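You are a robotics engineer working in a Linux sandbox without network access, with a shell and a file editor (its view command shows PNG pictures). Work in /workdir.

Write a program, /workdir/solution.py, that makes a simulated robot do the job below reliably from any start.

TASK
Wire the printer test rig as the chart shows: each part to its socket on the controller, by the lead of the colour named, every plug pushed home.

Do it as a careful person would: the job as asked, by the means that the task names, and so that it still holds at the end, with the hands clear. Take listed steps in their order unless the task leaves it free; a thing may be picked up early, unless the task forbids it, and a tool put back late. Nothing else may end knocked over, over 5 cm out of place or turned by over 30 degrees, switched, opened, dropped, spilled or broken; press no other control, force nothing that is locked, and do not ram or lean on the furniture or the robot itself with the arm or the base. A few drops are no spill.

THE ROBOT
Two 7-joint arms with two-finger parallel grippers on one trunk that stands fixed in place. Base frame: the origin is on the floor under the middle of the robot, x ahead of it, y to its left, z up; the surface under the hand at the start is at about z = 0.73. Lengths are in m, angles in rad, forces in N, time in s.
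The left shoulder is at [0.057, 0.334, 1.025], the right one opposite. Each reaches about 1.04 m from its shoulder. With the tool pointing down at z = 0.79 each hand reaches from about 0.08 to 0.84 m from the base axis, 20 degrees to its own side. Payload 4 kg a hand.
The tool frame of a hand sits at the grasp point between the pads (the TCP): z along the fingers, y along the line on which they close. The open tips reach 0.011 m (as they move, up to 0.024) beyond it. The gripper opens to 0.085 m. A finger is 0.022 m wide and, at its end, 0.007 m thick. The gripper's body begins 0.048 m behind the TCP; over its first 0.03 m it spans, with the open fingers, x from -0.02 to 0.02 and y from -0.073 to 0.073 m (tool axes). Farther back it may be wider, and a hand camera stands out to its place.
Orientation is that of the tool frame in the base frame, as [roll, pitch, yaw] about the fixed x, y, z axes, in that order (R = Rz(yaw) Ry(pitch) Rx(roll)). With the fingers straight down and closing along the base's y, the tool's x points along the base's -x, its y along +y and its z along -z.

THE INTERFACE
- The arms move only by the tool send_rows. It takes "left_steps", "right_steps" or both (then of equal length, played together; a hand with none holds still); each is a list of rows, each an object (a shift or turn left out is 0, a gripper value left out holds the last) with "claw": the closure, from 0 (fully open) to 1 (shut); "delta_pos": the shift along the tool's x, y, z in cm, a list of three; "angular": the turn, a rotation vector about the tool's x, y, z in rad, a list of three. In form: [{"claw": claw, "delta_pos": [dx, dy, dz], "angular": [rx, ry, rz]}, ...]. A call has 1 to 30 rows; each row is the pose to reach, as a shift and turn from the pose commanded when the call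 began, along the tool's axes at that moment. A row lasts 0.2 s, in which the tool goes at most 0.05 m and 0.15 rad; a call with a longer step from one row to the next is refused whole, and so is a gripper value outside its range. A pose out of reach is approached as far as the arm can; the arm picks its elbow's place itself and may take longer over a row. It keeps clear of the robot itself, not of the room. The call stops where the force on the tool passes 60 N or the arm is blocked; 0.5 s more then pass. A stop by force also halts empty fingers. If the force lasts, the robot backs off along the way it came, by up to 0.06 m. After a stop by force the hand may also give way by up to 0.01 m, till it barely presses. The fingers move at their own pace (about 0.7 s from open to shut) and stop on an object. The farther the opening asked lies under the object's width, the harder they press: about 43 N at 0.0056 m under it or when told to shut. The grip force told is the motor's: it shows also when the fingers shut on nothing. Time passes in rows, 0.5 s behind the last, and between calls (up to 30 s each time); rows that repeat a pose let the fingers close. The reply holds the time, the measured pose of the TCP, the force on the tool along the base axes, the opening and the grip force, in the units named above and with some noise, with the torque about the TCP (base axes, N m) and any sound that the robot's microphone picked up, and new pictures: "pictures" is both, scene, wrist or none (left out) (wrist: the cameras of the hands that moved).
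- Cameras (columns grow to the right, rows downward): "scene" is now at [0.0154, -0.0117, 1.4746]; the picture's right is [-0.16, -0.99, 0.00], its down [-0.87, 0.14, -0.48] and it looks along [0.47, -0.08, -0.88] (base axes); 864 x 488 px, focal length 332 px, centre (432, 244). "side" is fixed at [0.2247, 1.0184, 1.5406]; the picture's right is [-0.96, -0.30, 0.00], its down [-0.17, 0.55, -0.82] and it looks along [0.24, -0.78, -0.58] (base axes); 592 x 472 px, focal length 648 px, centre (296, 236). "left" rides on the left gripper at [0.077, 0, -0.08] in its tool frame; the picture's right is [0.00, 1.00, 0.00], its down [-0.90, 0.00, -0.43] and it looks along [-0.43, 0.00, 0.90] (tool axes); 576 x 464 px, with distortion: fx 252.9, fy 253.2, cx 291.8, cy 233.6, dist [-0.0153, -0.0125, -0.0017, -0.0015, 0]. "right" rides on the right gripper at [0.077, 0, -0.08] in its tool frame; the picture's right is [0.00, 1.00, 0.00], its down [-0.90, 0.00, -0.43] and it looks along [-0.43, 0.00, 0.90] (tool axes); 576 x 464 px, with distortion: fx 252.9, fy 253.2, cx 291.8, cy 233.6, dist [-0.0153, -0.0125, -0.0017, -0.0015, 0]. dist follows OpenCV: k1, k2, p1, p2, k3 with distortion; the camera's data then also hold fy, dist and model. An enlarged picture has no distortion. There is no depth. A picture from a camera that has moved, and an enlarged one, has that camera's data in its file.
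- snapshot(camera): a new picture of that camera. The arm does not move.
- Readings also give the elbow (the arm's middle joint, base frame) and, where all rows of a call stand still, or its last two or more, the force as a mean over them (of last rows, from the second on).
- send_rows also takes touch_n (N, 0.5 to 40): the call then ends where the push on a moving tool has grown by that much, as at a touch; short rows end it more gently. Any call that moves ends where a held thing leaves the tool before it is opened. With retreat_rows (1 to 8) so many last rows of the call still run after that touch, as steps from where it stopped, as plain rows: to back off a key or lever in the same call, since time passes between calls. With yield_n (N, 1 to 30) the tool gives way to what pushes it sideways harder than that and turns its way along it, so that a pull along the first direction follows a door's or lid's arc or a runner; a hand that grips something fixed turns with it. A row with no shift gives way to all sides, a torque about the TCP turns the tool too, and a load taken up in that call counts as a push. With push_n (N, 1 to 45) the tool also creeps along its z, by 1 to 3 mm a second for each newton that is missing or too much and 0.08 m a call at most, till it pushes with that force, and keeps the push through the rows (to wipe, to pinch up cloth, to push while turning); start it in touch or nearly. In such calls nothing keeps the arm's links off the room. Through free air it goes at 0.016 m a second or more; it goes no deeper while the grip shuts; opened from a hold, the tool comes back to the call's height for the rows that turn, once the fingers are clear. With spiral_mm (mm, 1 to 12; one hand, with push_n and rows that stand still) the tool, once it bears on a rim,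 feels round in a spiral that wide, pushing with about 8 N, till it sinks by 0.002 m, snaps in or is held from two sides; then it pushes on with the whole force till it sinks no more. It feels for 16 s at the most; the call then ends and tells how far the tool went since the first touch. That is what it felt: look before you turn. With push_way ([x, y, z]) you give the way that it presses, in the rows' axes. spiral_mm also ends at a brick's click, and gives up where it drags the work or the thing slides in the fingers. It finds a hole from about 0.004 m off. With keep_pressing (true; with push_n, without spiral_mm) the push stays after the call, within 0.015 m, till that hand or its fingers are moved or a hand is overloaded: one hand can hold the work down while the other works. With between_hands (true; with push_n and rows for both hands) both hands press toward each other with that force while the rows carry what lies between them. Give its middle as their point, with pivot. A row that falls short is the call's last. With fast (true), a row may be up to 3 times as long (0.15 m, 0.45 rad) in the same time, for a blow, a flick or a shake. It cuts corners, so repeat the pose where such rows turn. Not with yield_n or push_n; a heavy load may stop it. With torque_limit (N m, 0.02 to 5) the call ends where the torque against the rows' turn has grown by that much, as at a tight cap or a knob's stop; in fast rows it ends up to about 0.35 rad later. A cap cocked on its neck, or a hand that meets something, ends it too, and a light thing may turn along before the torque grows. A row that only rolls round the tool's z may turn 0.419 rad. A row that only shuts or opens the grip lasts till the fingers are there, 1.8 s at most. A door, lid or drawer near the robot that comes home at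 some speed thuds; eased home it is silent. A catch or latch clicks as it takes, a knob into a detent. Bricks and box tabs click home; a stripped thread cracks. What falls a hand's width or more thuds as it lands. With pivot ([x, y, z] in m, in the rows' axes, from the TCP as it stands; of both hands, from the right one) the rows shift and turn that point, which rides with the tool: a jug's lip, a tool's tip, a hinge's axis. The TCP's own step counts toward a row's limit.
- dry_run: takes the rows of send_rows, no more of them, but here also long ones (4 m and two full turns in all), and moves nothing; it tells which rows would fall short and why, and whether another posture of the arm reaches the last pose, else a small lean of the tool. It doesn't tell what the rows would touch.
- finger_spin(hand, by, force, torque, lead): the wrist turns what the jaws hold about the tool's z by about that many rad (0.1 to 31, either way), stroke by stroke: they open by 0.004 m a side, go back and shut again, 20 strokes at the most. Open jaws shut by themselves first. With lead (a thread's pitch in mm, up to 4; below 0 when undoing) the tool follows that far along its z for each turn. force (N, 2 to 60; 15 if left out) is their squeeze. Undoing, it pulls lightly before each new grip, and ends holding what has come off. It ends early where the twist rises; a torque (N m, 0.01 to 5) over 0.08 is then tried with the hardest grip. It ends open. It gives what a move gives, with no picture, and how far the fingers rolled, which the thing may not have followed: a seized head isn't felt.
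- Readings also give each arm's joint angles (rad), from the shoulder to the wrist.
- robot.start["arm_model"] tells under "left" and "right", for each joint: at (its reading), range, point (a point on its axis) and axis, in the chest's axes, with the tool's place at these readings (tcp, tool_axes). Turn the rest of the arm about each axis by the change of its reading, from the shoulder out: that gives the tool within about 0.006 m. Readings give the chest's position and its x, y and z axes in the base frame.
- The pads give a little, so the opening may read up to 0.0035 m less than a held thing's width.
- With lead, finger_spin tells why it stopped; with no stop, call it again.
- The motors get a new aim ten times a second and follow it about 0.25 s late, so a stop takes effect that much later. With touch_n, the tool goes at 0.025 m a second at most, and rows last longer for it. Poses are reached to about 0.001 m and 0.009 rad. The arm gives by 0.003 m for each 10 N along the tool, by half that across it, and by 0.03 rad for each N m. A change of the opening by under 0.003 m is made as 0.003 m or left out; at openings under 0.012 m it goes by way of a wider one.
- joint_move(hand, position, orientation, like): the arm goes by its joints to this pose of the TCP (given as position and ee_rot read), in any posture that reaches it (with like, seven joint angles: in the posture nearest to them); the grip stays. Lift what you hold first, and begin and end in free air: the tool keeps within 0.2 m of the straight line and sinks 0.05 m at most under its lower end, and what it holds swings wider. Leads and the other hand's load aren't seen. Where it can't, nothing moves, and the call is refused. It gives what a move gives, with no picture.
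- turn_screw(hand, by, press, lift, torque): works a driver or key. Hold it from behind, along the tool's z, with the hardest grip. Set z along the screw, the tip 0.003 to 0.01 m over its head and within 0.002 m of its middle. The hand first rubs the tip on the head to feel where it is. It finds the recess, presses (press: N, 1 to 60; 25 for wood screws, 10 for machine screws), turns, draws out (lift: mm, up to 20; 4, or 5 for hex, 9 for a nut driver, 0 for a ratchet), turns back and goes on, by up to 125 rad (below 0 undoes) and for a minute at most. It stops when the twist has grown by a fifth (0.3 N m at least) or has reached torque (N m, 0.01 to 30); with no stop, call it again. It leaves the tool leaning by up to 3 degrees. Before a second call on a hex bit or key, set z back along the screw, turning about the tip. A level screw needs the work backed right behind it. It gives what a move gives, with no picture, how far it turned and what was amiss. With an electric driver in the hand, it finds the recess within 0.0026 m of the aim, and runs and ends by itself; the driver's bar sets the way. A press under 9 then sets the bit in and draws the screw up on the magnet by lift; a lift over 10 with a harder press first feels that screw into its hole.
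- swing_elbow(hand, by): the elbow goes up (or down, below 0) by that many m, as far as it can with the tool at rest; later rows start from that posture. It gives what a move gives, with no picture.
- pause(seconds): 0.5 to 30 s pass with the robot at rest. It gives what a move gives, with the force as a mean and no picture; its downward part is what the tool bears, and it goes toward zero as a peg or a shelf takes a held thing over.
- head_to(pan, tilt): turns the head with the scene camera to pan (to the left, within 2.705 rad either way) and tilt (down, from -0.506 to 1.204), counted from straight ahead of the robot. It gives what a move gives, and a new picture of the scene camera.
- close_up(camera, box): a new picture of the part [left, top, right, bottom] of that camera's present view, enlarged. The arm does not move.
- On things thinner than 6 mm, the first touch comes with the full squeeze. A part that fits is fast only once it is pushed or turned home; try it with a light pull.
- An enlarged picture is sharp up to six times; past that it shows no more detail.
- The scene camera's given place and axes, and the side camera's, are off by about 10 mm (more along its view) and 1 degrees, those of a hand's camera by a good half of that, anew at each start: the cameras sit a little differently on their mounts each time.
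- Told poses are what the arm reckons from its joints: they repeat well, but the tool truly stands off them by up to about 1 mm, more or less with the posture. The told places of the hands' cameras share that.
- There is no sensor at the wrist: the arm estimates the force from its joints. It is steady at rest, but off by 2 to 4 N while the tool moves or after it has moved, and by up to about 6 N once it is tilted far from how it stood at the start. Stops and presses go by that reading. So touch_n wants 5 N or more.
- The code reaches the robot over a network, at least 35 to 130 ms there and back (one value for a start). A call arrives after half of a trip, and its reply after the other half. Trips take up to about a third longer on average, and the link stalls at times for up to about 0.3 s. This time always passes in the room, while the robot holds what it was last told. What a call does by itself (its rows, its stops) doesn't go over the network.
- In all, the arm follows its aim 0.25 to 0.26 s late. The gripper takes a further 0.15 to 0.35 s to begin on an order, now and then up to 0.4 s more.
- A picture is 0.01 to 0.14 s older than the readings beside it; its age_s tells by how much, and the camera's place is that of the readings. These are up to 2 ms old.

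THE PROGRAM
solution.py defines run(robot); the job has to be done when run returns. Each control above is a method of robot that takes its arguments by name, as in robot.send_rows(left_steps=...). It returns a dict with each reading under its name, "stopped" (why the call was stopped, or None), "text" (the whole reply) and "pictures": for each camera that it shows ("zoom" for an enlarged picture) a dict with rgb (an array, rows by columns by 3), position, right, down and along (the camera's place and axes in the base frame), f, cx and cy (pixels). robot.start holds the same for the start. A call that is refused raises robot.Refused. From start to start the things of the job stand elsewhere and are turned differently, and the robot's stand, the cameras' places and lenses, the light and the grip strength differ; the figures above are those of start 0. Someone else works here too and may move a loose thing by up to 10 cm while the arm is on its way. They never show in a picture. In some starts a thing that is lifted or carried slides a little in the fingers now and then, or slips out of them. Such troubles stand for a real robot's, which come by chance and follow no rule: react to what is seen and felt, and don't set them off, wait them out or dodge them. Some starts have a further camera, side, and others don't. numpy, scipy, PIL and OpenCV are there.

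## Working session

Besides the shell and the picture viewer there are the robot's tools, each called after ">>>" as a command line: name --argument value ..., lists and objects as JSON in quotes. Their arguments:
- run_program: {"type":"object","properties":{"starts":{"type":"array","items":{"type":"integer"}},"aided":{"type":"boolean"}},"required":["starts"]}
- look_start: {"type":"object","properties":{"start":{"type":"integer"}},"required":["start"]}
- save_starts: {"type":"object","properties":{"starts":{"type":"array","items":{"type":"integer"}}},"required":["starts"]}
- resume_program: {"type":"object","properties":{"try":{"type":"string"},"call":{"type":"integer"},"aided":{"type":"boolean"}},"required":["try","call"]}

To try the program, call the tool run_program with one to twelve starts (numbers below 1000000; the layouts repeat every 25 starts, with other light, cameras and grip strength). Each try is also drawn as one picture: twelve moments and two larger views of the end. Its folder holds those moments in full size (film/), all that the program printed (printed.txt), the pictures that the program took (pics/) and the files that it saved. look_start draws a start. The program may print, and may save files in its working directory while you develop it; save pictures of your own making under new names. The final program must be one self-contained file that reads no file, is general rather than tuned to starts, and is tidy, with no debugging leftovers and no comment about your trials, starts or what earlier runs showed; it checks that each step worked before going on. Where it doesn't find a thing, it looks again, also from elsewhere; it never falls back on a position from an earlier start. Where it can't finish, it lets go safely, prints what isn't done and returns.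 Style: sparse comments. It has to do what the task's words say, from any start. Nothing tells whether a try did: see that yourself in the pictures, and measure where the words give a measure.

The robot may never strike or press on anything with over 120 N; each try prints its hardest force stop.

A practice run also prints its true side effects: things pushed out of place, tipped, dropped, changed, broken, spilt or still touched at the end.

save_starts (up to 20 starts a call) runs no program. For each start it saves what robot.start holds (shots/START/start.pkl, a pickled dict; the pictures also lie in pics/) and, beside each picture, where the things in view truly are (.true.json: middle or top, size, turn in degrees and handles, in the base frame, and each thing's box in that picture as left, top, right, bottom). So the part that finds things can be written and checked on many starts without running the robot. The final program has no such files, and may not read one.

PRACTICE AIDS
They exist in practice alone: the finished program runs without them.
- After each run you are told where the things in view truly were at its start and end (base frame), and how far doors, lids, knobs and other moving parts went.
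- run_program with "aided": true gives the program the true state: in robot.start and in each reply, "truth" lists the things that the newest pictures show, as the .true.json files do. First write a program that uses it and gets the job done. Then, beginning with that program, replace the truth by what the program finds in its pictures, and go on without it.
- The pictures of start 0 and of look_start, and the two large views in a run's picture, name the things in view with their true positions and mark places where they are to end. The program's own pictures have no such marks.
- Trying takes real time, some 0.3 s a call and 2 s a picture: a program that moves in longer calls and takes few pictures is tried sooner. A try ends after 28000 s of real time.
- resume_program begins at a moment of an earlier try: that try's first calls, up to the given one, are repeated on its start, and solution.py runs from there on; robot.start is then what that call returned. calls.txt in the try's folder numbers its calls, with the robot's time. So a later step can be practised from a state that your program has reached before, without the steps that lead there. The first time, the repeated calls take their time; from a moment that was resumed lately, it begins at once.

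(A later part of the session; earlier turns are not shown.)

View /workdir/tmp/a.png

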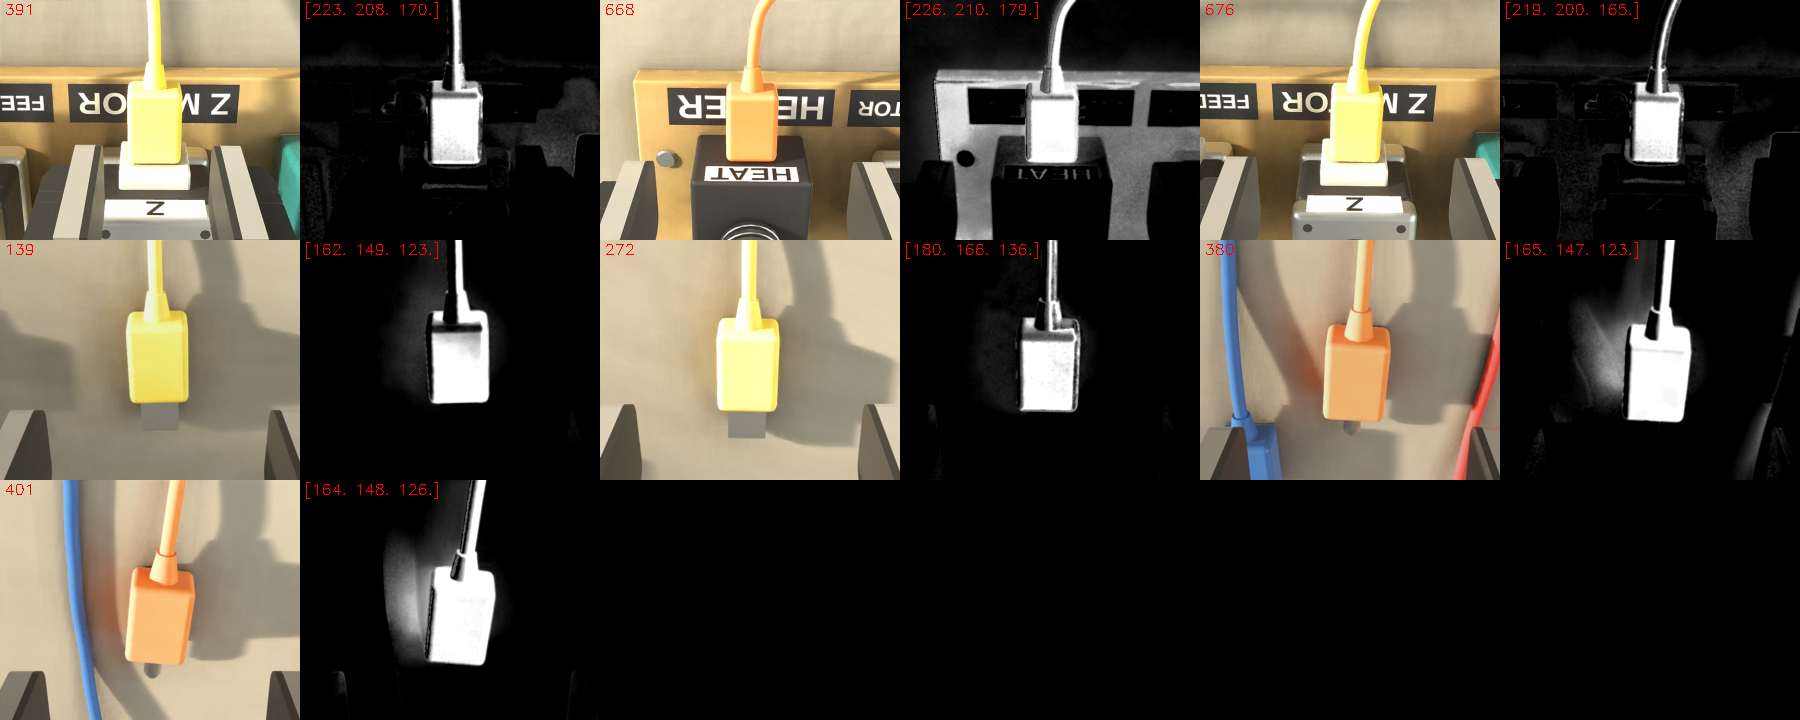

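```bash
cd /workdir && wc -l src/*.py && cat src/p1_base.py src/p2_fit.py
```

```text
   38 src/dev.py
  219 src/p1_base.py
   67 src/p2_fit.py
  150 src/p3_rig.py
  281 src/p4_plugs.py
  113 src/p5_bench.py
  347 src/p6_hand.py
  345 src/p7_plan.py
 1560 total
"""Wires the printer test rig: each lead is walked to its part and its controller socket, one plug at a time."""
import itertools
from collections import namedtuple

import cv2
import numpy as np
from scipy import ndimage
from scipy.optimize import least_squares, linear_sum_assignment
from scipy.spatial.transform import Rotation

TABLE = 0.73
UP = np.array([0.0, 0.0, 1.0])


class Trouble(Exception):
    """A step did not work."""


class Hemmed(Trouble):
    """Something is in the way of a plug."""


class Missing(Trouble):
    """A plug is not where it was seen."""


def wrap(angle):
    return (angle + np.pi) % (2 * np.pi) - np.pi


def direction(heading):
    return np.array([np.cos(heading), np.sin(heading), 0.0])


def turned(heading):
    return Rotation.from_rotvec(heading * UP).as_matrix()


def hand_axes(heading, lean=0.0, roll=0.0):
    """Tool axes with the camera looking along `heading` and the fingers tipped that way by `lean`."""
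    return Rotation.from_euler('ZXY', [heading, roll, np.pi - lean]).as_matrix()


# ---------------------------------------------------------------- cameras

class View:
    """A pinhole picture. `mount` corrects the told camera pose: a turn and a shift in the camera's axes."""

    def __init__(self, picture, mount=None):
        self.rgb = picture.get('rgb')
        self.f = picture['f']
        self.centre = np.array([picture['cx'], picture['cy']]) - 0.5
        u, _, vt = np.linalg.svd(np.column_stack([picture['right'], picture['down'], picture['along']]))
        self.told = u @ vt, np.array(picture['position'], float)
        self.remount(np.zeros(6) if mount is None else mount)

    def remount(self, mount):
        axes, position = self.told
        self.axes = axes @ Rotation.from_rotvec(mount[:3]).as_matrix()
        self.position = position + axes @ mount[3:]
        return self

    def project(self, points):
        q = (np.asarray(points) - self.position) @ self.axes
        return self.centre + self.f * q[..., :2] / np.maximum(q[..., 2:], 1e-3)

    def cast(self, pixels, z):
        """Where the rays of these pixels meet the level plane at height z."""
        xy = (np.asarray(pixels, float) - self.centre) / self.f
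        rays = np.concatenate([xy, np.ones_like(xy[..., :1])], -1) @ self.axes.T
        return self.position + rays * (z - self.position[2]) / np.minimum(rays[..., 2:], -1e-3)

    def covers(self, points, margin=0):
        uv = self.project(points)
        return np.all((uv >= margin) & (uv <= np.array(self.rgb.shape[1::-1]) - 1 - margin), -1)

    def sample(self, points, image=None):
        uv = self.project(points).astype(np.float32)
        return cv2.remap(self.rgb if image is None else image, uv[..., 0], uv[..., 1], cv2.INTER_LINEAR)


def enlarged(robot, camera, whole, points, most=6.0):
    """The closest picture of `camera` that holds all the points; `whole` is its present full view."""
    size = np.array(whole.rgb.shape[1::-1], float)
    uv = whole.project(points).reshape(-1, 2)
    low, high = uv.min(0), uv.max(0)
    half = size / 2 * np.clip(((high - low) / size).max(), 1 / most, 1)
    middle = np.clip((low + high) / 2, half, size - half)
    box = np.round([*(middle - half), *(middle + half)]).astype(int).tolist()
    return robot.close_up(camera=camera, box=box)['pictures']['zoom']


# ---------------------------------------------------------------- arms

Pose = namedtuple('Pose', 'position heading lean roll', defaults=(0.0, 0.0))

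PARK_JOINTS = [-1.0, 0.35, -0.64, 1.5, 0.21, 1.37, 1.92]
WRIST_LENGTH = 0.3095
WRIST_REACH = 0.715
FINGER_REACH = 0.0244


def raised(pose, by):
    return pose._replace(position=pose.position + by * UP)


def withdrawn(pose, by):
    return pose._replace(position=pose.position - by * hand_axes(*pose[1:])[:, 2])


def claw_for(opening):
    return float(np.interp(opening, [0.0, 0.0173, 0.034, 0.0592, 0.0852], [1.0, 0.8, 0.6, 0.3, 0.0]))


class Arm:
    def __init__(self, robot, side):
        self.robot, self.side = robot, side
        self.sign = 1 if side == 'left' else -1
        self.shoulder = np.array(robot.start['chest position']) + [0.057, self.sign * 0.334, 0.0]
        self.home = Pose(np.array([0.42, self.sign * 0.55, 1.07]), self.sign * np.pi / 2)
        self.mount = np.zeros(6)
        self.heading = 0.0
        self.read(robot.start)
        self.camera = View(robot.start['pictures'][side])
        self.camera_in_tool = self.axes.T @ self.camera.axes, self.axes.T @ (self.camera.position - self.position)

    def read(self, reply):
        get = lambda name: reply[f'{self.side}_{name}']
        self.position = np.array(get('position'), float)
        self.axes = Rotation.from_euler('xyz', get('ee_rot')).as_matrix()
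        self.force = np.array(reply.get(f'{self.side}_mean force', get('ft_force')), float)
        self.opening = get('opening')
        self.joints = np.array(get('joint angles'))
        y, z = self.axes[:, 1], self.axes[:, 2]
        self.heading += wrap(np.arctan2(-y[0], y[1]) - self.heading)
        self.pose = Pose(self.position, self.heading, np.arcsin(z @ direction(self.heading)), np.arcsin(y[2]))
        return reply

    def wrist(self, pose):
        return pose.position - WRIST_LENGTH * hand_axes(*pose[1:])[:, 2] - self.shoulder

    def middle_heading(self, pose):
        """The heading that is about midway in the travel of the last joint, with the elbow out."""
        x, y, _ = self.wrist(pose).T
        return np.arctan2(y, x) + self.sign * (2.5 + 2.2 * np.maximum(np.hypot(x, y) - 0.56, 0))

    def unwound(self, pose):
        middle = self.middle_heading(pose)
        return pose._replace(heading=middle + wrap(pose.heading - middle))

    def between(self, poses, step, turn):
        last, out = self.pose, []
        for pose in poses:
            a, b = np.r_[last.position, last[1:]], np.r_[pose.position, pose[1:]]
            count = max(1, np.linalg.norm(b[:3] - a[:3]) / step, np.linalg.norm(b[3:] - a[3:]) / turn)
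            out += [Pose(c[:3], *c[3:]) for c in np.linspace(a, b, int(np.ceil(count)) + 1)[1:]]
            last = pose
        return out

    def rows(self, poses):
        return [{'delta_pos': (100 * self.axes.T @ (p.position - self.position)).tolist(),
                 'angular': Rotation.from_matrix(self.axes.T @ hand_axes(*p[1:])).as_rotvec().tolist()} for p in poses]

    def send(self, rows, **options):
        try:
            return self.read(self.robot.send_rows(**{f'{self.side}_steps': rows}, **options))
        except self.robot.Refused as refusal:
            raise Trouble(f'a move of the {self.side} arm was refused: {refusal}') from None

    def reaches(self, poses):
        if any(np.linalg.norm(self.wrist(p)) > WRIST_REACH for p in poses):
            return False
        try:
            reply = self.robot.dry_run(**{f'{self.side}_steps': self.rows(self.between(poses, 0.25, 0.7))})
        except self.robot.Refused:
            return False
        return 'short' not in reply['text']

    def move(self, *poses, step=0.04, opening=None, **options):
        """Goes through the poses. Returns why it stopped on the way, or None."""
        path = self.between(poses, step, 0.12)
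        while path:
            part, path = path[:22], path[22:]
            rows = self.rows(part if path else part + part[-1:])
            if opening is not None:
                rows[0]['claw'] = claw_for(opening)
            self.heading = part[len(part) // 2].heading
            reply = self.send(rows, **options)
            if reply['stopped']:
                return reply['stopped']
            if np.linalg.norm(self.position - part[-1].position) > 0.02 or abs(self.heading - part[-1].heading) > 0.15:
                return 'out of reach'
        return None

    def go(self, *poses, **options):
        reason = self.move(*poses, **options)
        if reason:
            raise Trouble(f'the {self.side} arm stopped: {reason}')

    def nudge(self, shift, turn, pivot):
        """Shifts and turns the commanded pose a little, keeping whatever load is on the tool, and rests there."""
        row = {'delta_pos': (100 * self.axes.T @ shift).tolist(), 'angular': (self.axes.T @ turn).tolist()}
        return self.send([row] * 3, pivot=pivot.tolist())

    def grip(self, opening):
        return self.send([{'claw': claw_for(opening)}] * 3)

    def look(self, points, most=4.0):
        axes, position = self.camera_in_tool
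        self.camera.told = self.axes @ axes, self.position + self.axes @ position
        return View(enlarged(self.robot, self.side, self.camera.remount(self.mount), points, most), self.mount)

    def take_home_posture(self):
        self.go(self.pose._replace(position=np.r_[self.position[:2], max(self.position[2], self.home.position[2])]))
        turn = Rotation.from_matrix(hand_axes(self.home.heading)).as_euler('xyz')
        self.heading = self.home.heading
        self.read(self.robot.joint_move(hand=self.side, position=self.home.position.tolist(),
                                        orientation=turn.tolist(), like=PARK_JOINTS))


# ---------------------------------------------------------------- outlines

def box_corners(xs, ys, zs):
    return np.array(list(itertools.product(xs, ys, zs)), float)


def outline(view, parts, count=90):
    """Samples along the silhouette of convex parts: point indices, blend between them, and outward normals."""
    flat = [view.project(p) for p in parts]
    hulls = [cv2.convexHull(f.astype(np.float32), returnPoints=False)[:, 0] for f in flat]
    total = sum(cv2.arcLength(f[h].astype(np.float32), True) for f, h in zip(flat, hulls))
    out, offset = [], 0
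    for n, (f, hull) in enumerate(zip(flat, hulls)):
        edges = np.roll(f[hull], -1, 0) - f[hull]
        lengths = np.linalg.norm(edges, axis=1)
        ends = np.cumsum(lengths)
        at = np.arange(0, ends[-1], total / count)
        k = np.searchsorted(ends, at, side='right')
        blend = 1 - (ends[k] - at) / lengths[k]
        points = f[hull][k] + blend[:, None] * edges[k]
        normals = edges[k][:, ::-1] * [1, -1] / lengths[k, None]
        normals *= np.sign(np.sum(normals * (points - f.mean(0)), 1))[:, None]
        free = np.ones(len(at), bool)
        for m, (g, other) in enumerate(zip(flat, hulls)):
            if m != n:
                shape = g[other].astype(np.float32)
                free &= [cv2.pointPolygonTest(shape, tuple(p), True) < -total / count / 2 for p in points.tolist()]
        out.append((offset + hull[k][free], offset + np.roll(hull, -1)[k][free], blend[free, None], normals[free]))
        offset += len(f)
    return [np.concatenate(column) for column in zip(*out)]


def fit_outline(sights, place, start, spread, searches, skip=None):
    """Fits place(x), a list of convex point clouds, to the edges of soft masks in (view, mask) pairs.

    Edges that face the picture direction `skip` are left out. Returns x and the share of the outline found.
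    """
    start, spread = np.asarray(start, float), np.asarray(spread, float)
    moved, share = np.zeros(len(start)), 0.0
    for search in searches:
        x = start + spread * moved
        parts = place(x)
        clouds = [np.vstack(parts)] + [np.vstack(place(x + d)) for d in np.diag(spread * 1e-3)]
        rows, gaps, weights = [], [], []
        for view, mask in sights:
            samples = outline(view, parts)
            a, b, blend, normals = samples if skip is None else [c[samples[3] @ skip < 0.7] for c in samples]
            uv = [view.project(c[a] * (1 - blend) + c[b] * blend) for c in clouds]
            scale = view.f / ((clouds[0].mean(0) - view.position) @ view.axes[:, 2])
            offsets = np.linspace(-1, 1, 41) * max(search * scale, 4)
            line = (uv[0][:, None] + offsets[:, None] * normals[:, None]).astype(np.float32)
            profile = cv2.remap(mask, line[..., 0], line[..., 1], cv2.INTER_LINEAR, borderMode=cv2.BORDER_REPLICATE) - 0.5
            falls = (profile[:, :-1] > 0) & (profile[:, 1:] <= 0)
            cross = offsets[:-1] + (offsets[1] - offsets[0]) * profile[:, :-1] / np.maximum(profile[:, :-1] - profile[:, 1:], 1e-6)
            nearest = np.argmin(np.where(falls, np.abs(cross), np.inf), 1)
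            gap = cross[np.arange(len(a)), nearest] / scale
            found = falls.any(1)
            rows.append(np.column_stack([np.sum((w - uv[0]) * normals, 1) for w in uv[1:]]) * 1e3 / scale)
            gaps.append(np.where(found, gap, 0))
            weights.append(found / (1 + (gap / (0.4 * search)) ** 2))
        rows, gaps, weights = np.vstack(rows), np.concatenate(gaps), np.concatenate(weights)
        share = float(np.mean(weights))
        scaled = rows.T * weights / search ** 2
        moved += np.linalg.solve(scaled @ rows + np.eye(len(x)), scaled @ gaps - moved)
    return start + spread * moved, share
```

```bash
cd /workdir && cat src/p3_rig.py src/p4_plugs.py
```

```text
# ---------------------------------------------------------------- the rig
# Rig frame: x into the sockets from the plane of their faces, y to the left of that, z up from the table.

Socket = namedtuple('Socket', 'name y z round')

WIRING = {
    'blue': (Socket('fan', 0.315, 0.028, True), Socket('controller FAN', 0.1, 0.032, True)),
    'red': (Socket('X motor', 0.245, 0.032, False), Socket('controller X', 0.02, 0.032, False)),
    'green': (Socket('Y motor', 0.175, 0.032, False), Socket('controller Y', 0.06, 0.032, False)),
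    'yellow': (Socket('controller Z', -0.06, 0.032, False), Socket('Z motor', -0.175, 0.032, False)),
    'purple': (Socket('controller FEED', -0.02, 0.032, False), Socket('feed motor', -0.245, 0.032, False)),
    'orange': (Socket('controller HEAT', -0.1, 0.032, True), Socket('heater', -0.315, 0.028, True)),
}
SOCKETS = [s for pair in WIRING.values() for s in pair]
CONTROLLER = box_corners((0, 0.077), (-0.126, 0.126), (0.012, 0.062))
HEATER_SOCK = np.array([0.027, -0.315, 0.077])


class Rig:
    def __init__(self, x, y, heading, z=TABLE):
        self.origin, self.heading, self.axes = np.array([x, y, z]), heading, turned(heading)

    def world(self, points):
        return np.asarray(points) @ self.axes.T + self.origin

    def local(self, points):
        return (np.asarray(points) - self.origin) @ self.axes


def grid(xs, ys, zs):
    return np.stack(np.meshgrid(xs, ys, zs, indexing='ij'), -1).squeeze()


def balanced(view):
    """The picture with the colour cast of its commonest near-grey, the table, taken out."""
    image = cv2.GaussianBlur(view.rgb.astype(np.float32), (0, 0), 0.8)
    pixels = image[::6, ::6].reshape(-1, 3) + 1
    pixels = pixels[pixels[:, 1] > 0.4 * np.percentile(pixels[:, 1], 90)]
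    tints, cast = np.log(pixels / pixels[:, 1:2]), np.zeros(3)
    for width in (0.25, 0.15, 0.1, 0.07):
        cast = np.average(tints, 0, np.exp(-np.sum((tints - cast) ** 2, 1) / (2 * width ** 2)) + 1e-12)
    return image / np.exp(cast).astype(np.float32)


def teal_mask(view):
    r, g, b = balanced(view).transpose(2, 0, 1)
    return np.clip((np.minimum(g, b) - r - 1.5 * np.maximum(b - 1.25 * g, 0)) / (g + 25) / 0.34, 0, 1)


def fit_controller(view, rig, height_spread):
    place = lambda x: [Rig(*x).world(CONTROLLER)]
    x, share = fit_outline([(view, teal_mask(view))], place, [*rig.origin[:2], rig.heading, TABLE],
                           [0.05, 0.05, 0.2, height_spread], [0.02, 0.015, 0.01, 0.006, 0.004], skip=(0, 1))
    return Rig(*x), share


def spot_rig(view):
    """The rig as the scene camera shows it: the teal controller, with the heater's red sock at its right."""
    cell = 0.002
    plane = grid(np.arange(0.2, 1.05, cell), np.arange(-0.7, 0.7, cell), [TABLE + 0.062])
    teal = (view.sample(plane, teal_mask(view)) > 0.5).astype(np.uint8)
    teal = cv2.morphologyEx(teal, cv2.MORPH_CLOSE, np.ones((5, 5)))
    teal = cv2.morphologyEx(teal, cv2.MORPH_OPEN, np.ones((15, 15)))
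    r, g, b = balanced(view).transpose(2, 0, 1)
    red = (r > 1.4 * np.maximum(g, b) + 10).astype(np.float32)
    best, best_score = None, 0.6
    for contour in cv2.findContours(teal, cv2.RETR_EXTERNAL, cv2.CHAIN_APPROX_SIMPLE)[0]:
        corners = cv2.boxPoints(cv2.minAreaRect(contour))[:, ::-1] * cell + plane[0, 0, :2]
        short, long = sorted((corners[1] - corners[0], corners[2] - corners[1]), key=np.linalg.norm)
        if not 0.21 < np.linalg.norm(long) < 0.32:
            continue
        away = short / np.linalg.norm(short) * np.sign(short @ (corners.mean(0) - view.position[:2]))
        top = corners.mean(0) + away * (np.linalg.norm(short) - 0.077) / 2
        for inward in (away, -away):
            rig = Rig(*(top - inward * 0.0385), np.arctan2(inward[1], inward[0]))
            rig, share = fit_controller(view, rig, 0.001)
            around = np.arange(-0.02, 0.02, cell)
            sock = view.sample(rig.world(HEATER_SOCK + grid(around, around, [0])), red).mean()
            if share + min(3 * sock, 0.6) > best_score:
                best, best_score = rig, share + min(3 * sock, 0.6)
    return best


def socket_scores(view, rig, socket, reach, cell=0.00025):
    """How much the face looks like this socket, at offsets (y, z) up to `reach` from where it should be."""
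    y, z = np.meshgrid(*(np.arange(-round(h / cell), round(h / cell) + 1) * cell for h in (0.0095, 0.0075)), indexing='ij')
    if socket.round:
        from_hole = np.hypot(y, z) - 0.003
    else:
        from_hole = np.maximum(np.abs(y) - 0.00625, np.abs(z) - 0.0045)
    around = 0.45 if abs(socket.y) < 0.126 else 0.1 if socket.round else 1.1
    template = np.interp(from_hole, np.array([-0.3, 0.3, 0.6, 1.2]) * 1e-3, [0, 1, 1, around]).astype(np.float32)
    extra = round(reach / cell)
    ys, zs = (np.arange(-(n // 2) - extra, n // 2 + extra + 1) * cell for n in template.shape)
    points = rig.world(grid([0], socket.y + ys, socket.z + zs))
    patch = view.sample(points)[..., 1].astype(np.float32)
    scores = cv2.matchTemplate(patch, template, cv2.TM_CCOEFF_NORMED)
    outside = cv2.matchTemplate((~view.covers(points)).astype(np.float32), np.ones_like(template), cv2.TM_CCORR)
    return np.where(outside < 0.5, np.nan_to_num(scores), 0).astype(np.float32)


def find_socket(view, rig, socket, reach):
    """The point of the face plane, in the rig frame, at which the socket is seen; None if it is not."""
    scores = socket_scores(view, rig, socket, reach)
    peak = np.array(np.unravel_index(scores.argmax(), scores.shape))
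    if scores.max() < 0.6 or peak.min() == 0 or peak.max() == len(scores) - 1:
        return None
    top = np.maximum(scores - scores.max() + 0.05, 0)
    offset = (np.array(ndimage.center_of_mass(top)) / (len(scores) - 1) * 2 - 1) * reach
    return np.array([0, socket.y + offset[0], socket.z + offset[1]])


def snap_to_sockets(view, rig):
    """The rig shifted so that its row of sockets best matches the picture."""
    reach, cell = 0.06, 0.0005
    steps = np.arange(-0.036, 0.0361, 0.001)
    shifts, eye, total = grid(steps, steps, [0]), rig.local(view.position), 0
    for socket in SOCKETS:
        scores = cv2.dilate(np.maximum(socket_scores(view, rig, socket, reach, cell), 0) ** 2, np.ones((11, 11)))
        rays = shifts + [0, socket.y, socket.z] - eye
        at = ((eye - rays * eye[0] / rays[..., :1])[..., 1:] - [socket.y, socket.z] + reach) / cell
        total = total + ndimage.map_coordinates(cv2.GaussianBlur(scores, (0, 0), 3), np.moveaxis(at, -1, 0), order=1)
    return Rig(*rig.world(shifts.reshape(-1, 3)[total.argmax()])[:2], rig.heading)


def adjust(rig, arms, views):
    """Fits the rig's place and the mounts of the hand cameras to the sockets seen in (arm, view) pairs."""
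    seen = []
    for arm, view in views:
        found = [(s, find_socket(view, rig, s, 0.008)) for s in SOCKETS]
        seen.append([([0, s.y, s.z], view.project(rig.world(p))) for s, p in found if p is not None])

    def misfit(x):
        mounts = dict(zip(arms, x[3:].reshape(-1, 6)))
        out = [x[3:] / np.tile([0.01] * 3 + [0.005] * 3, len(arms)) * 0.5, (x[:3] - start[:3]) / [0.05, 0.05, 0.1]]
        for (arm, view), pairs in zip(views, seen):
            view.remount(mounts[arm])
            for point, pixel in pairs:
                point = Rig(*x[:3]).world(point)
                out.append((view.project(point) - pixel) / view.f * np.linalg.norm(point - view.position) / 0.0005)
        return np.concatenate(out)

    start = np.concatenate([rig.origin[:2], [rig.heading], *(arm.mount for arm in arms)])
    x = least_squares(misfit, start, loss='soft_l1', x_scale=0.01).x
    gaps = np.linalg.norm(misfit(x)[len(x):].reshape(-1, 2), axis=1) * 0.0005
    for arm, mount in zip(arms, x[3:].reshape(-1, 6)):
        arm.mount = mount
    return Rig(*x[:3]), gaps


# ---------------------------------------------------------------- the leads

HUES = {'red': 2, 'orange': 25, 'yellow': 52, 'green': 132, 'blue': 218, 'purple': 262}
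HALF_BODY = np.array([0.013, 0.009, 0.007])
CABLE = 0.31
CELL = 0.001
CLIPPED = 277

Plug = namedtuple('Plug', 'colour position heading pitch roll score', defaults=(0.0, 0.0, 0.0, 1.0))


def plug_shape():
    """The rounded body and the cable's boot, as convex point clouds; x points to the tip."""
    ball = box_corners(*[(0, 1)] * 3)[1:]
    ball /= np.linalg.norm(ball, axis=1)[:, None]
    body = (box_corners(*[(-1, 1)] * 3)[:, None] * (HALF_BODY - 0.002 + 0.002 * ball)).reshape(-1, 3)
    ring = np.array([[0, np.cos(a), np.sin(a)] for a in np.arange(12) * np.pi / 6])
    return body, np.vstack([0.0045 * ring - [0.013, 0, 0], 0.003 * ring - [0.021, 0, 0]])


BODY, BOOT = plug_shape()
TIP = box_corners((0.013, 0.026), (-0.006, 0.006), (-0.004, 0.004))
CABLE_STUB = box_corners((-0.033, -0.021), (-0.002, 0.002), (-0.003, 0.001))
FIXTURES = [box_corners((-0.023, 0.084), (-0.36, 0.36), (0, 0.012)), CONTROLLER,
            box_corners((0.012, 0.042), (-0.33, -0.3), (0.05, 0.09))] + [
    box_corners((0, 0.045), (y - 0.021, y + 0.021), (0.012, 0.062)) for y in (-0.315, -0.245, -0.175, 0.175, 0.245, 0.315)]


def plug_axes(heading, pitch=0.0, roll=0.0):
    return Rotation.from_euler('ZYX', [heading, pitch, roll]).as_matrix()


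def on_side(plug):
    return abs(np.sin(plug.roll)) > 0.7


def apart(plug, other):
    return np.linalg.norm((plug.position - other.position)[:2])


def chroma(image):
    """Colourfulness as a complex number whose angle is the hue."""
    r, g, b = np.moveaxis(image, -1, 0)
    return (r - (g + b) / 2 + 0.866j * (g - b)) / (image.max(-1) + 0.15)


def restored(image):
    """Undoes the camera's roll-off of highlights, which washes out sunlit colours."""
    image = np.asarray(image, np.float32)
    return np.where(image > 200, 200 + 55 * np.arctanh(np.maximum(image - 200, 0) / 56.5), image).astype(np.float32)


def hue_gap(tint, colour):
    return np.abs(wrap(np.angle(tint) - np.radians(HUES[colour])))


def seat(socket):
    return np.array([-HALF_BODY[0], socket.y, socket.z])


def tip_length(socket):
    return 0.01 if socket.round else 0.013


def large_pieces(mask):
    pieces = cv2.connectedComponents(cv2.morphologyEx(mask.astype(np.uint8), cv2.MORPH_OPEN, np.ones((2, 2))))[1]
    return np.where(np.bincount(pieces.ravel())[pieces] > 70, pieces, 0)


class TableMap:
    """The table in front of the rig as seen from above, a millimetre to a cell, with the cells of each lead."""

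    def __init__(self, views, rig, xs, ys, seated=()):
        self.rig, self.eye = rig, rig.local(views[0].position)
        self.cells = grid(np.arange(*xs, CELL), np.arange(*ys, CELL), [HALF_BODY[2]])
        points = rig.world(self.cells)
        self.image = np.zeros(self.cells.shape, np.float32)
        self.seen = np.zeros(self.cells.shape[:2], bool)
        for view in views:
            inside = view.covers(points, 1)
            smooth = cv2.GaussianBlur(restored(view.rgb), (0, 0), max(0.5, CELL * view.f / self.eye[2] / 3))
            self.image[inside] = view.sample(points, smooth)[inside]
            self.seen |= inside
        fixtures = FIXTURES + [1.15 * BODY + seat(s) for s in seated]
        self.seen &= ~cv2.dilate(self.silhouette(fixtures), np.ones((7, 7))).astype(bool)
        self.usual = np.median(self.image[self.seen], 0) if self.seen.any() else np.full(3, 128.0)
        self.table = self.table_colour(self.usual)
        self.tint = np.where(self.seen, chroma(self.image / self.table), 0)
        nearest = self.nearest_colours()
        strength = np.clip((np.abs(self.tint) - 0.1) / 0.1, 0, 1).astype(np.float32)
        self.masks = {c: strength * (nearest == n) for n, c in enumerate(HUES)}
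        self.leads = {c: large_pieces(m > 0.5) > 0 for c, m in self.masks.items()}
        self.plugs = {c: self.find_plugs(c) for c in HUES}

    def table_colour(self, usual):
        plain = self.seen & (np.abs(chroma(self.image / usual)) < 0.17) & (self.image[..., 1] > 0.45 * usual[1])
        weight = cv2.erode(plain.astype(np.float32), np.ones((3, 3)))[..., None]
        total = cv2.blur(cv2.blur(np.dstack([self.image * weight, weight]), (31, 31)), (31, 31))
        return (total[..., :3] + 0.01 * usual) / (total[..., 3:] + 0.01)

    def nearest_colours(self):
        """Each cell's place in HUES. Orange whose red is clipped has yellow's hue, but keeps more blue."""
        nearest, relative = np.argmin([hue_gap(self.tint, c) for c in HUES], 0), self.image / self.table
        bleached = (self.image[..., 0] > CLIPPED) & (self.image[..., 1] < CLIPPED) & (relative[..., 2] > 0.65 * relative[..., 1])
        return np.where(bleached & (nearest == list(HUES).index('yellow')), list(HUES).index('orange'), nearest)

    def index(self, points):
        return (np.asarray(points)[..., :2] - self.cells[0, 0, :2]) / CELL

    def silhouette(self, parts, corner=(0, 0), shape=None):
        out = np.zeros(shape or self.seen.shape, np.uint8)
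        for part in parts:
            rays = part - self.eye
            flat = self.eye + rays * (HALF_BODY[2] - self.eye[2]) / np.minimum(rays[:, 2:], -0.01)
            hull = cv2.convexHull(np.round((self.index(flat) - corner)[:, ::-1] * 8).astype(np.int32))
            cv2.fillConvexPoly(out, hull, 1, shift=3)
        return out

    def cover(self, plug, parts=(BODY, BOOT), **window):
        return self.silhouette([p @ turned(plug.heading).T + plug.position for p in parts], **window)

    def match_plug(self, colour, mask, cell):
        """The best placing of a plug's silhouette on the mask near the given cell."""
        half, slack = 45, 8
        padded = np.pad((mask - 0.5) * self.seen, half + slack).astype(np.float32)
        patch = padded[cell[0]:cell[0] + 2 * (half + slack) + 1, cell[1]:cell[1] + 2 * (half + slack) + 1]
        window, best = {'corner': cell - half, 'shape': (2 * half + 1,) * 2}, None
        for heading in np.arange(-np.pi, np.pi, np.pi / 24):
            plug = Plug(colour, self.cells[tuple(cell)], heading)
            body, whole, tip = (self.cover(plug, p, **window) for p in ([BODY], [BODY, BOOT, CABLE_STUB], [TIP]))
            rim = cv2.dilate(body, np.ones((9, 9))) & ~cv2.dilate(whole, np.ones((2, 2)))
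            template = (whole + 1.5 * (whole - body)) * (1 - tip) - rim
            scores = cv2.matchTemplate(patch, template.astype(np.float32), cv2.TM_CCORR) * 2 / np.abs(template).sum()
            if best is None or scores.max() > best.score:
                shift = (np.array(np.unravel_index(scores.argmax(), scores.shape)) - slack) * CELL
                best = plug._replace(position=plug.position + [*shift, 0], score=float(scores.max()))
        return best

    def find_plugs(self, colour):
        """The loose plugs of a colour, in the rig frame, the clearest first."""
        mask, found = self.masks[colour].astype(np.float32), []
        for _ in range(5):
            bulk = cv2.GaussianBlur(mask, (0, 0), 5)
            if bulk.max() < 0.5:
                break
            cell = np.array(np.unravel_index(bulk.argmax(), bulk.shape))
            plug = self.match_plug(colour, mask, cell)
            mask *= 1 - cv2.dilate(self.cover(plug), np.ones((5, 5)))
            if plug.score > 0.4:
                found.append(plug)
        return sorted(found, key=lambda p: -p.score)

    def inside(self, colour, points):
        """How deep points lie inside the loop of a lead; below zero outside."""
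        cells = np.argwhere(self.leads[colour]).astype(np.float32)
        loop = cv2.convexHull(cells if len(cells) else np.full((1, 2), -1e4, np.float32))
        return np.apply_along_axis(lambda at: cv2.pointPolygonTest(loop, at.tolist(), True), -1, self.index(points)) * CELL

    def bodies(self, plugs):
        return sum((self.cover(p, (BODY, BOOT, TIP)) for p in plugs), 0 * self.seen) > 0

    def lies_on(self, upper, lower):
        """Whether the cable of one lead breaks the line of another."""
        pieces = large_pieces(self.leads[lower])
        near = sum(cv2.dilate((pieces == n).astype(np.uint8), np.ones((11, 11))) for n in np.unique(pieces)[1:])
        plugs = ndimage.binary_dilation(self.bodies(self.plugs[upper]), iterations=3)
        return np.sum((near > 1) & self.leads[upper] & ~plugs) >= 6

    def traps(self, upper, lower):
        """Whether one lead lies on another so that a plug of either is caught inside the other's loop."""
        caught = any(self.inside(a, p.position) > -0.01 for a, b in ((upper, lower), (lower, upper)) for p in self.plugs[b])
        return caught and self.lies_on(upper, lower)

    def foreign(self, colour):
        return np.any([m for c, m in self.leads.items() if c != colour], 0)

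    def beneath(self, colours):
        """The cells over which these leads may pass, if they are off the table."""
        cables = sum((self.leads[c] for c in colours), 0.0 * self.seen)
        shown = (self.eye + (self.cells - self.eye) * (HALF_BODY[2] - self.eye[2]) / (z - self.eye[2]) for z in np.arange(0.007, 0.03, 0.005))
        return sum(self.read(cables, at) for at in shown) > 0.5

    def read(self, image, points):
        at = self.index(points)
        return ndimage.map_coordinates(image, at.reshape(-1, 2).T, order=1).reshape(at.shape[:-1])

    def room(self, colour):
        """Each cell's distance from the other leads and from what is out of sight."""
        return ndimage.distance_transform_edt(self.seen & ~self.foreign(colour)) * CELL

    def count(self, colours, xs, ys):
        """How many cells of these leads lie in boxes, given as arrays of their lower and upper bounds."""
        total = cv2.integral(sum((self.leads[c] for c in colours), 0 * self.seen).astype(np.uint8))
        (x0, x1), (y0, y1) = (np.clip((np.array(bounds) - self.cells[0, 0, n]) / CELL, 0, self.seen.shape[n]).astype(int)
                              for n, bounds in enumerate((xs, ys)))
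        return total[x1, y1] - total[x0, y1] - total[x1, y0] + total[x0, y0]

    def trace(self, plug, step=0.008):
        """Points along the cable, from this plug on for as long as it can be followed."""
        own = cv2.GaussianBlur(self.leads[plug.colour].astype(np.float32), (0, 0), 1.5)
        likely = own + 0.3 * (self.foreign(plug.colour) | ~self.seen)
        heading, lost = plug.heading + np.pi, 0
        rays = plug.position - 0.021 * direction(plug.heading) - self.eye
        points = [self.eye + rays * (HALF_BODY[2] - self.eye[2]) / rays[2]]
        while len(points) < CABLE / step and lost < 4:
            ahead = lambda bend: points[-1] + np.linspace(0.5, 2, 6)[:, None] * step * direction(heading + bend)
            heading += max(np.linspace(-0.7, 0.7, 15), key=lambda bend: self.read(likely, ahead(bend)).mean() - 0.2 * bend ** 2)
            points.append(points[-1] + step * direction(heading))
            lost = 0 if self.read(own, points[-1]) > 0.3 else lost + 1
        return np.array(points[:len(points) - lost])

    def room_beside(self, plug):
        """How far it is from the plug's axis to the next plug, and to the next cable: (left, right) for each."""
        solid = self.bodies(p for plugs in self.plugs.values() for p in plugs if apart(p, plug) > 0.012)
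        own = self.leads[plug.colour] & ~cv2.dilate(self.cover(plug), np.ones((11, 11))).astype(bool)
        along, across, _ = np.moveaxis((self.cells - plug.position) @ turned(plug.heading), -1, 0)
        beside = np.abs(along + 0.002) < 0.015
        return [np.array([np.min(side * across[cells & beside & (side * across > -0.002)], initial=0.06) for side in (1, -1)])
                for cells in (solid, self.foreign(plug.colour) | own)]


def lead_mask(view, table, centre, axes, colour):
    """A soft mask of the colour that the picture shows where the plug is expected; None if that is not its colour."""
    image = cv2.GaussianBlur(restored(view.rgb), (0, 0), 1.0)
    tint = chroma(image / table)
    inside = np.zeros(tint.shape, np.uint8)
    cv2.fillConvexPoly(inside, cv2.convexHull(view.project(0.8 * BODY @ axes.T + centre).astype(np.int32)), 1)
    own = tint[(inside > 0) & (hue_gap(tint, colour) < 0.4) & (np.abs(tint) > 0.1)]
    if len(own) < 0.3 * max(inside.sum(), 50):
        return None
    along = np.exp(-1j * np.angle(own.sum()))
    strength = lambda t: (t * along).real - 2 * np.maximum(np.abs((t * along).imag) - 0.02, 0)
    glint = (np.median(image, -1) > CLIPPED) * np.abs(tint) * ((tint * along).real > 0)
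    return np.clip(np.maximum(strength(tint), 0.9 * glint) / max(np.percentile(strength(own), 30), 0.1), 0, 1).astype(np.float32)


def plug_mask(view, rig, table, plug):
    return lead_mask(view, table, rig.world(plug.position), plug_axes(rig.heading + plug.heading), plug.colour)


def refine(view, rig, mask, plug, spread):
    """Fits a plug's place and attitude, as far as `spread` frees them; its score becomes the share of its outline found."""
    place = lambda x: [rig.world(p @ plug_axes(*x[3:]).T + x[:3]) for p in (BODY, BOOT)]
    x, share = fit_outline([(view, mask)], place, [*plug.position, *plug[2:5]], spread,
                           [0.008, 0.008, 0.006, 0.004, 0.004, 0.003, 0.002, 0.002, 0.002])
    return Plug(plug.colour, x[:3], *x[3:], share)


def fit_plug(view, rig, table, plug):
    """The pose of a loose plug: flat on the table if that explains its outline, else tilted or raised."""
    mask = plug_mask(view, rig, table, plug)
    if mask is None:
        return plug._replace(score=0.0)
    at_height = lambda p, z: p._replace(position=rig.local(view.cast(view.project(rig.world(p.position)), TABLE + z)))
    flats = [at_height(plug, z)._replace(pitch=0.0, roll=roll) for z, roll in ((HALF_BODY[2], 0), (HALF_BODY[1], np.pi / 2))]
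    flat = max((refine(view, rig, mask, p, [0.01, 0.01, 0, 0.4, 0, 0]) for p in flats), key=lambda p: p.score)
    if flat.score > 0.9:
        return flat
    starts = [at_height(flat, z)._replace(pitch=pitch, roll=roll) for (z, pitch), roll
              in itertools.product(((0.009, 0), (0.012, 0.3), (0.028, 0)), (0, 0.6, -0.6, np.pi / 2))]
    free = max((refine(view, rig, mask, p, [0.02, 0.02, 0.02, 0.4, 0.5, 0.6]) for p in starts), key=lambda p: p.score)
    resting = -np.min(BODY @ plug_axes(*free[2:5])[2])
    if free.score < flat.score + 0.06:
        return flat
    return at_height(free, resting) if free.position[2] < resting + 0.0035 else free


def gap_at(view, rig, table, socket, colour):
    """How far the plug in a socket stands out; None if no plug of this colour is seen in it."""
    middle = seat(socket) - [0.003, 0, 0]
    mask = lead_mask(view, table, rig.world(middle), plug_axes(rig.heading), colour)
    if mask is None:
        return None
    fits = []
    for roll in (0, np.pi / 2) if socket.round else (0,):
        place = lambda x: [rig.world(p @ plug_axes(0, 0, roll).T + middle + [*x, 0]) for p in (BODY, BOOT)]
        fits.append(fit_outline([(view, mask)], place, [0, 0], [0.01, 0.003], [0.009, 0.007, 0.005, 0.004, 0.003, 0.002]))
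    (back, aside), share = max(fits, key=lambda fit: fit[1])
    print(f'  gap {socket.name} {3 - back * 1000:.1f} {aside * 1000:.1f} {share:.2f}')  # DBG
    return 0.003 - back if share > 0.5 and abs(aside) < 0.003 and back > -0.009 else None
```

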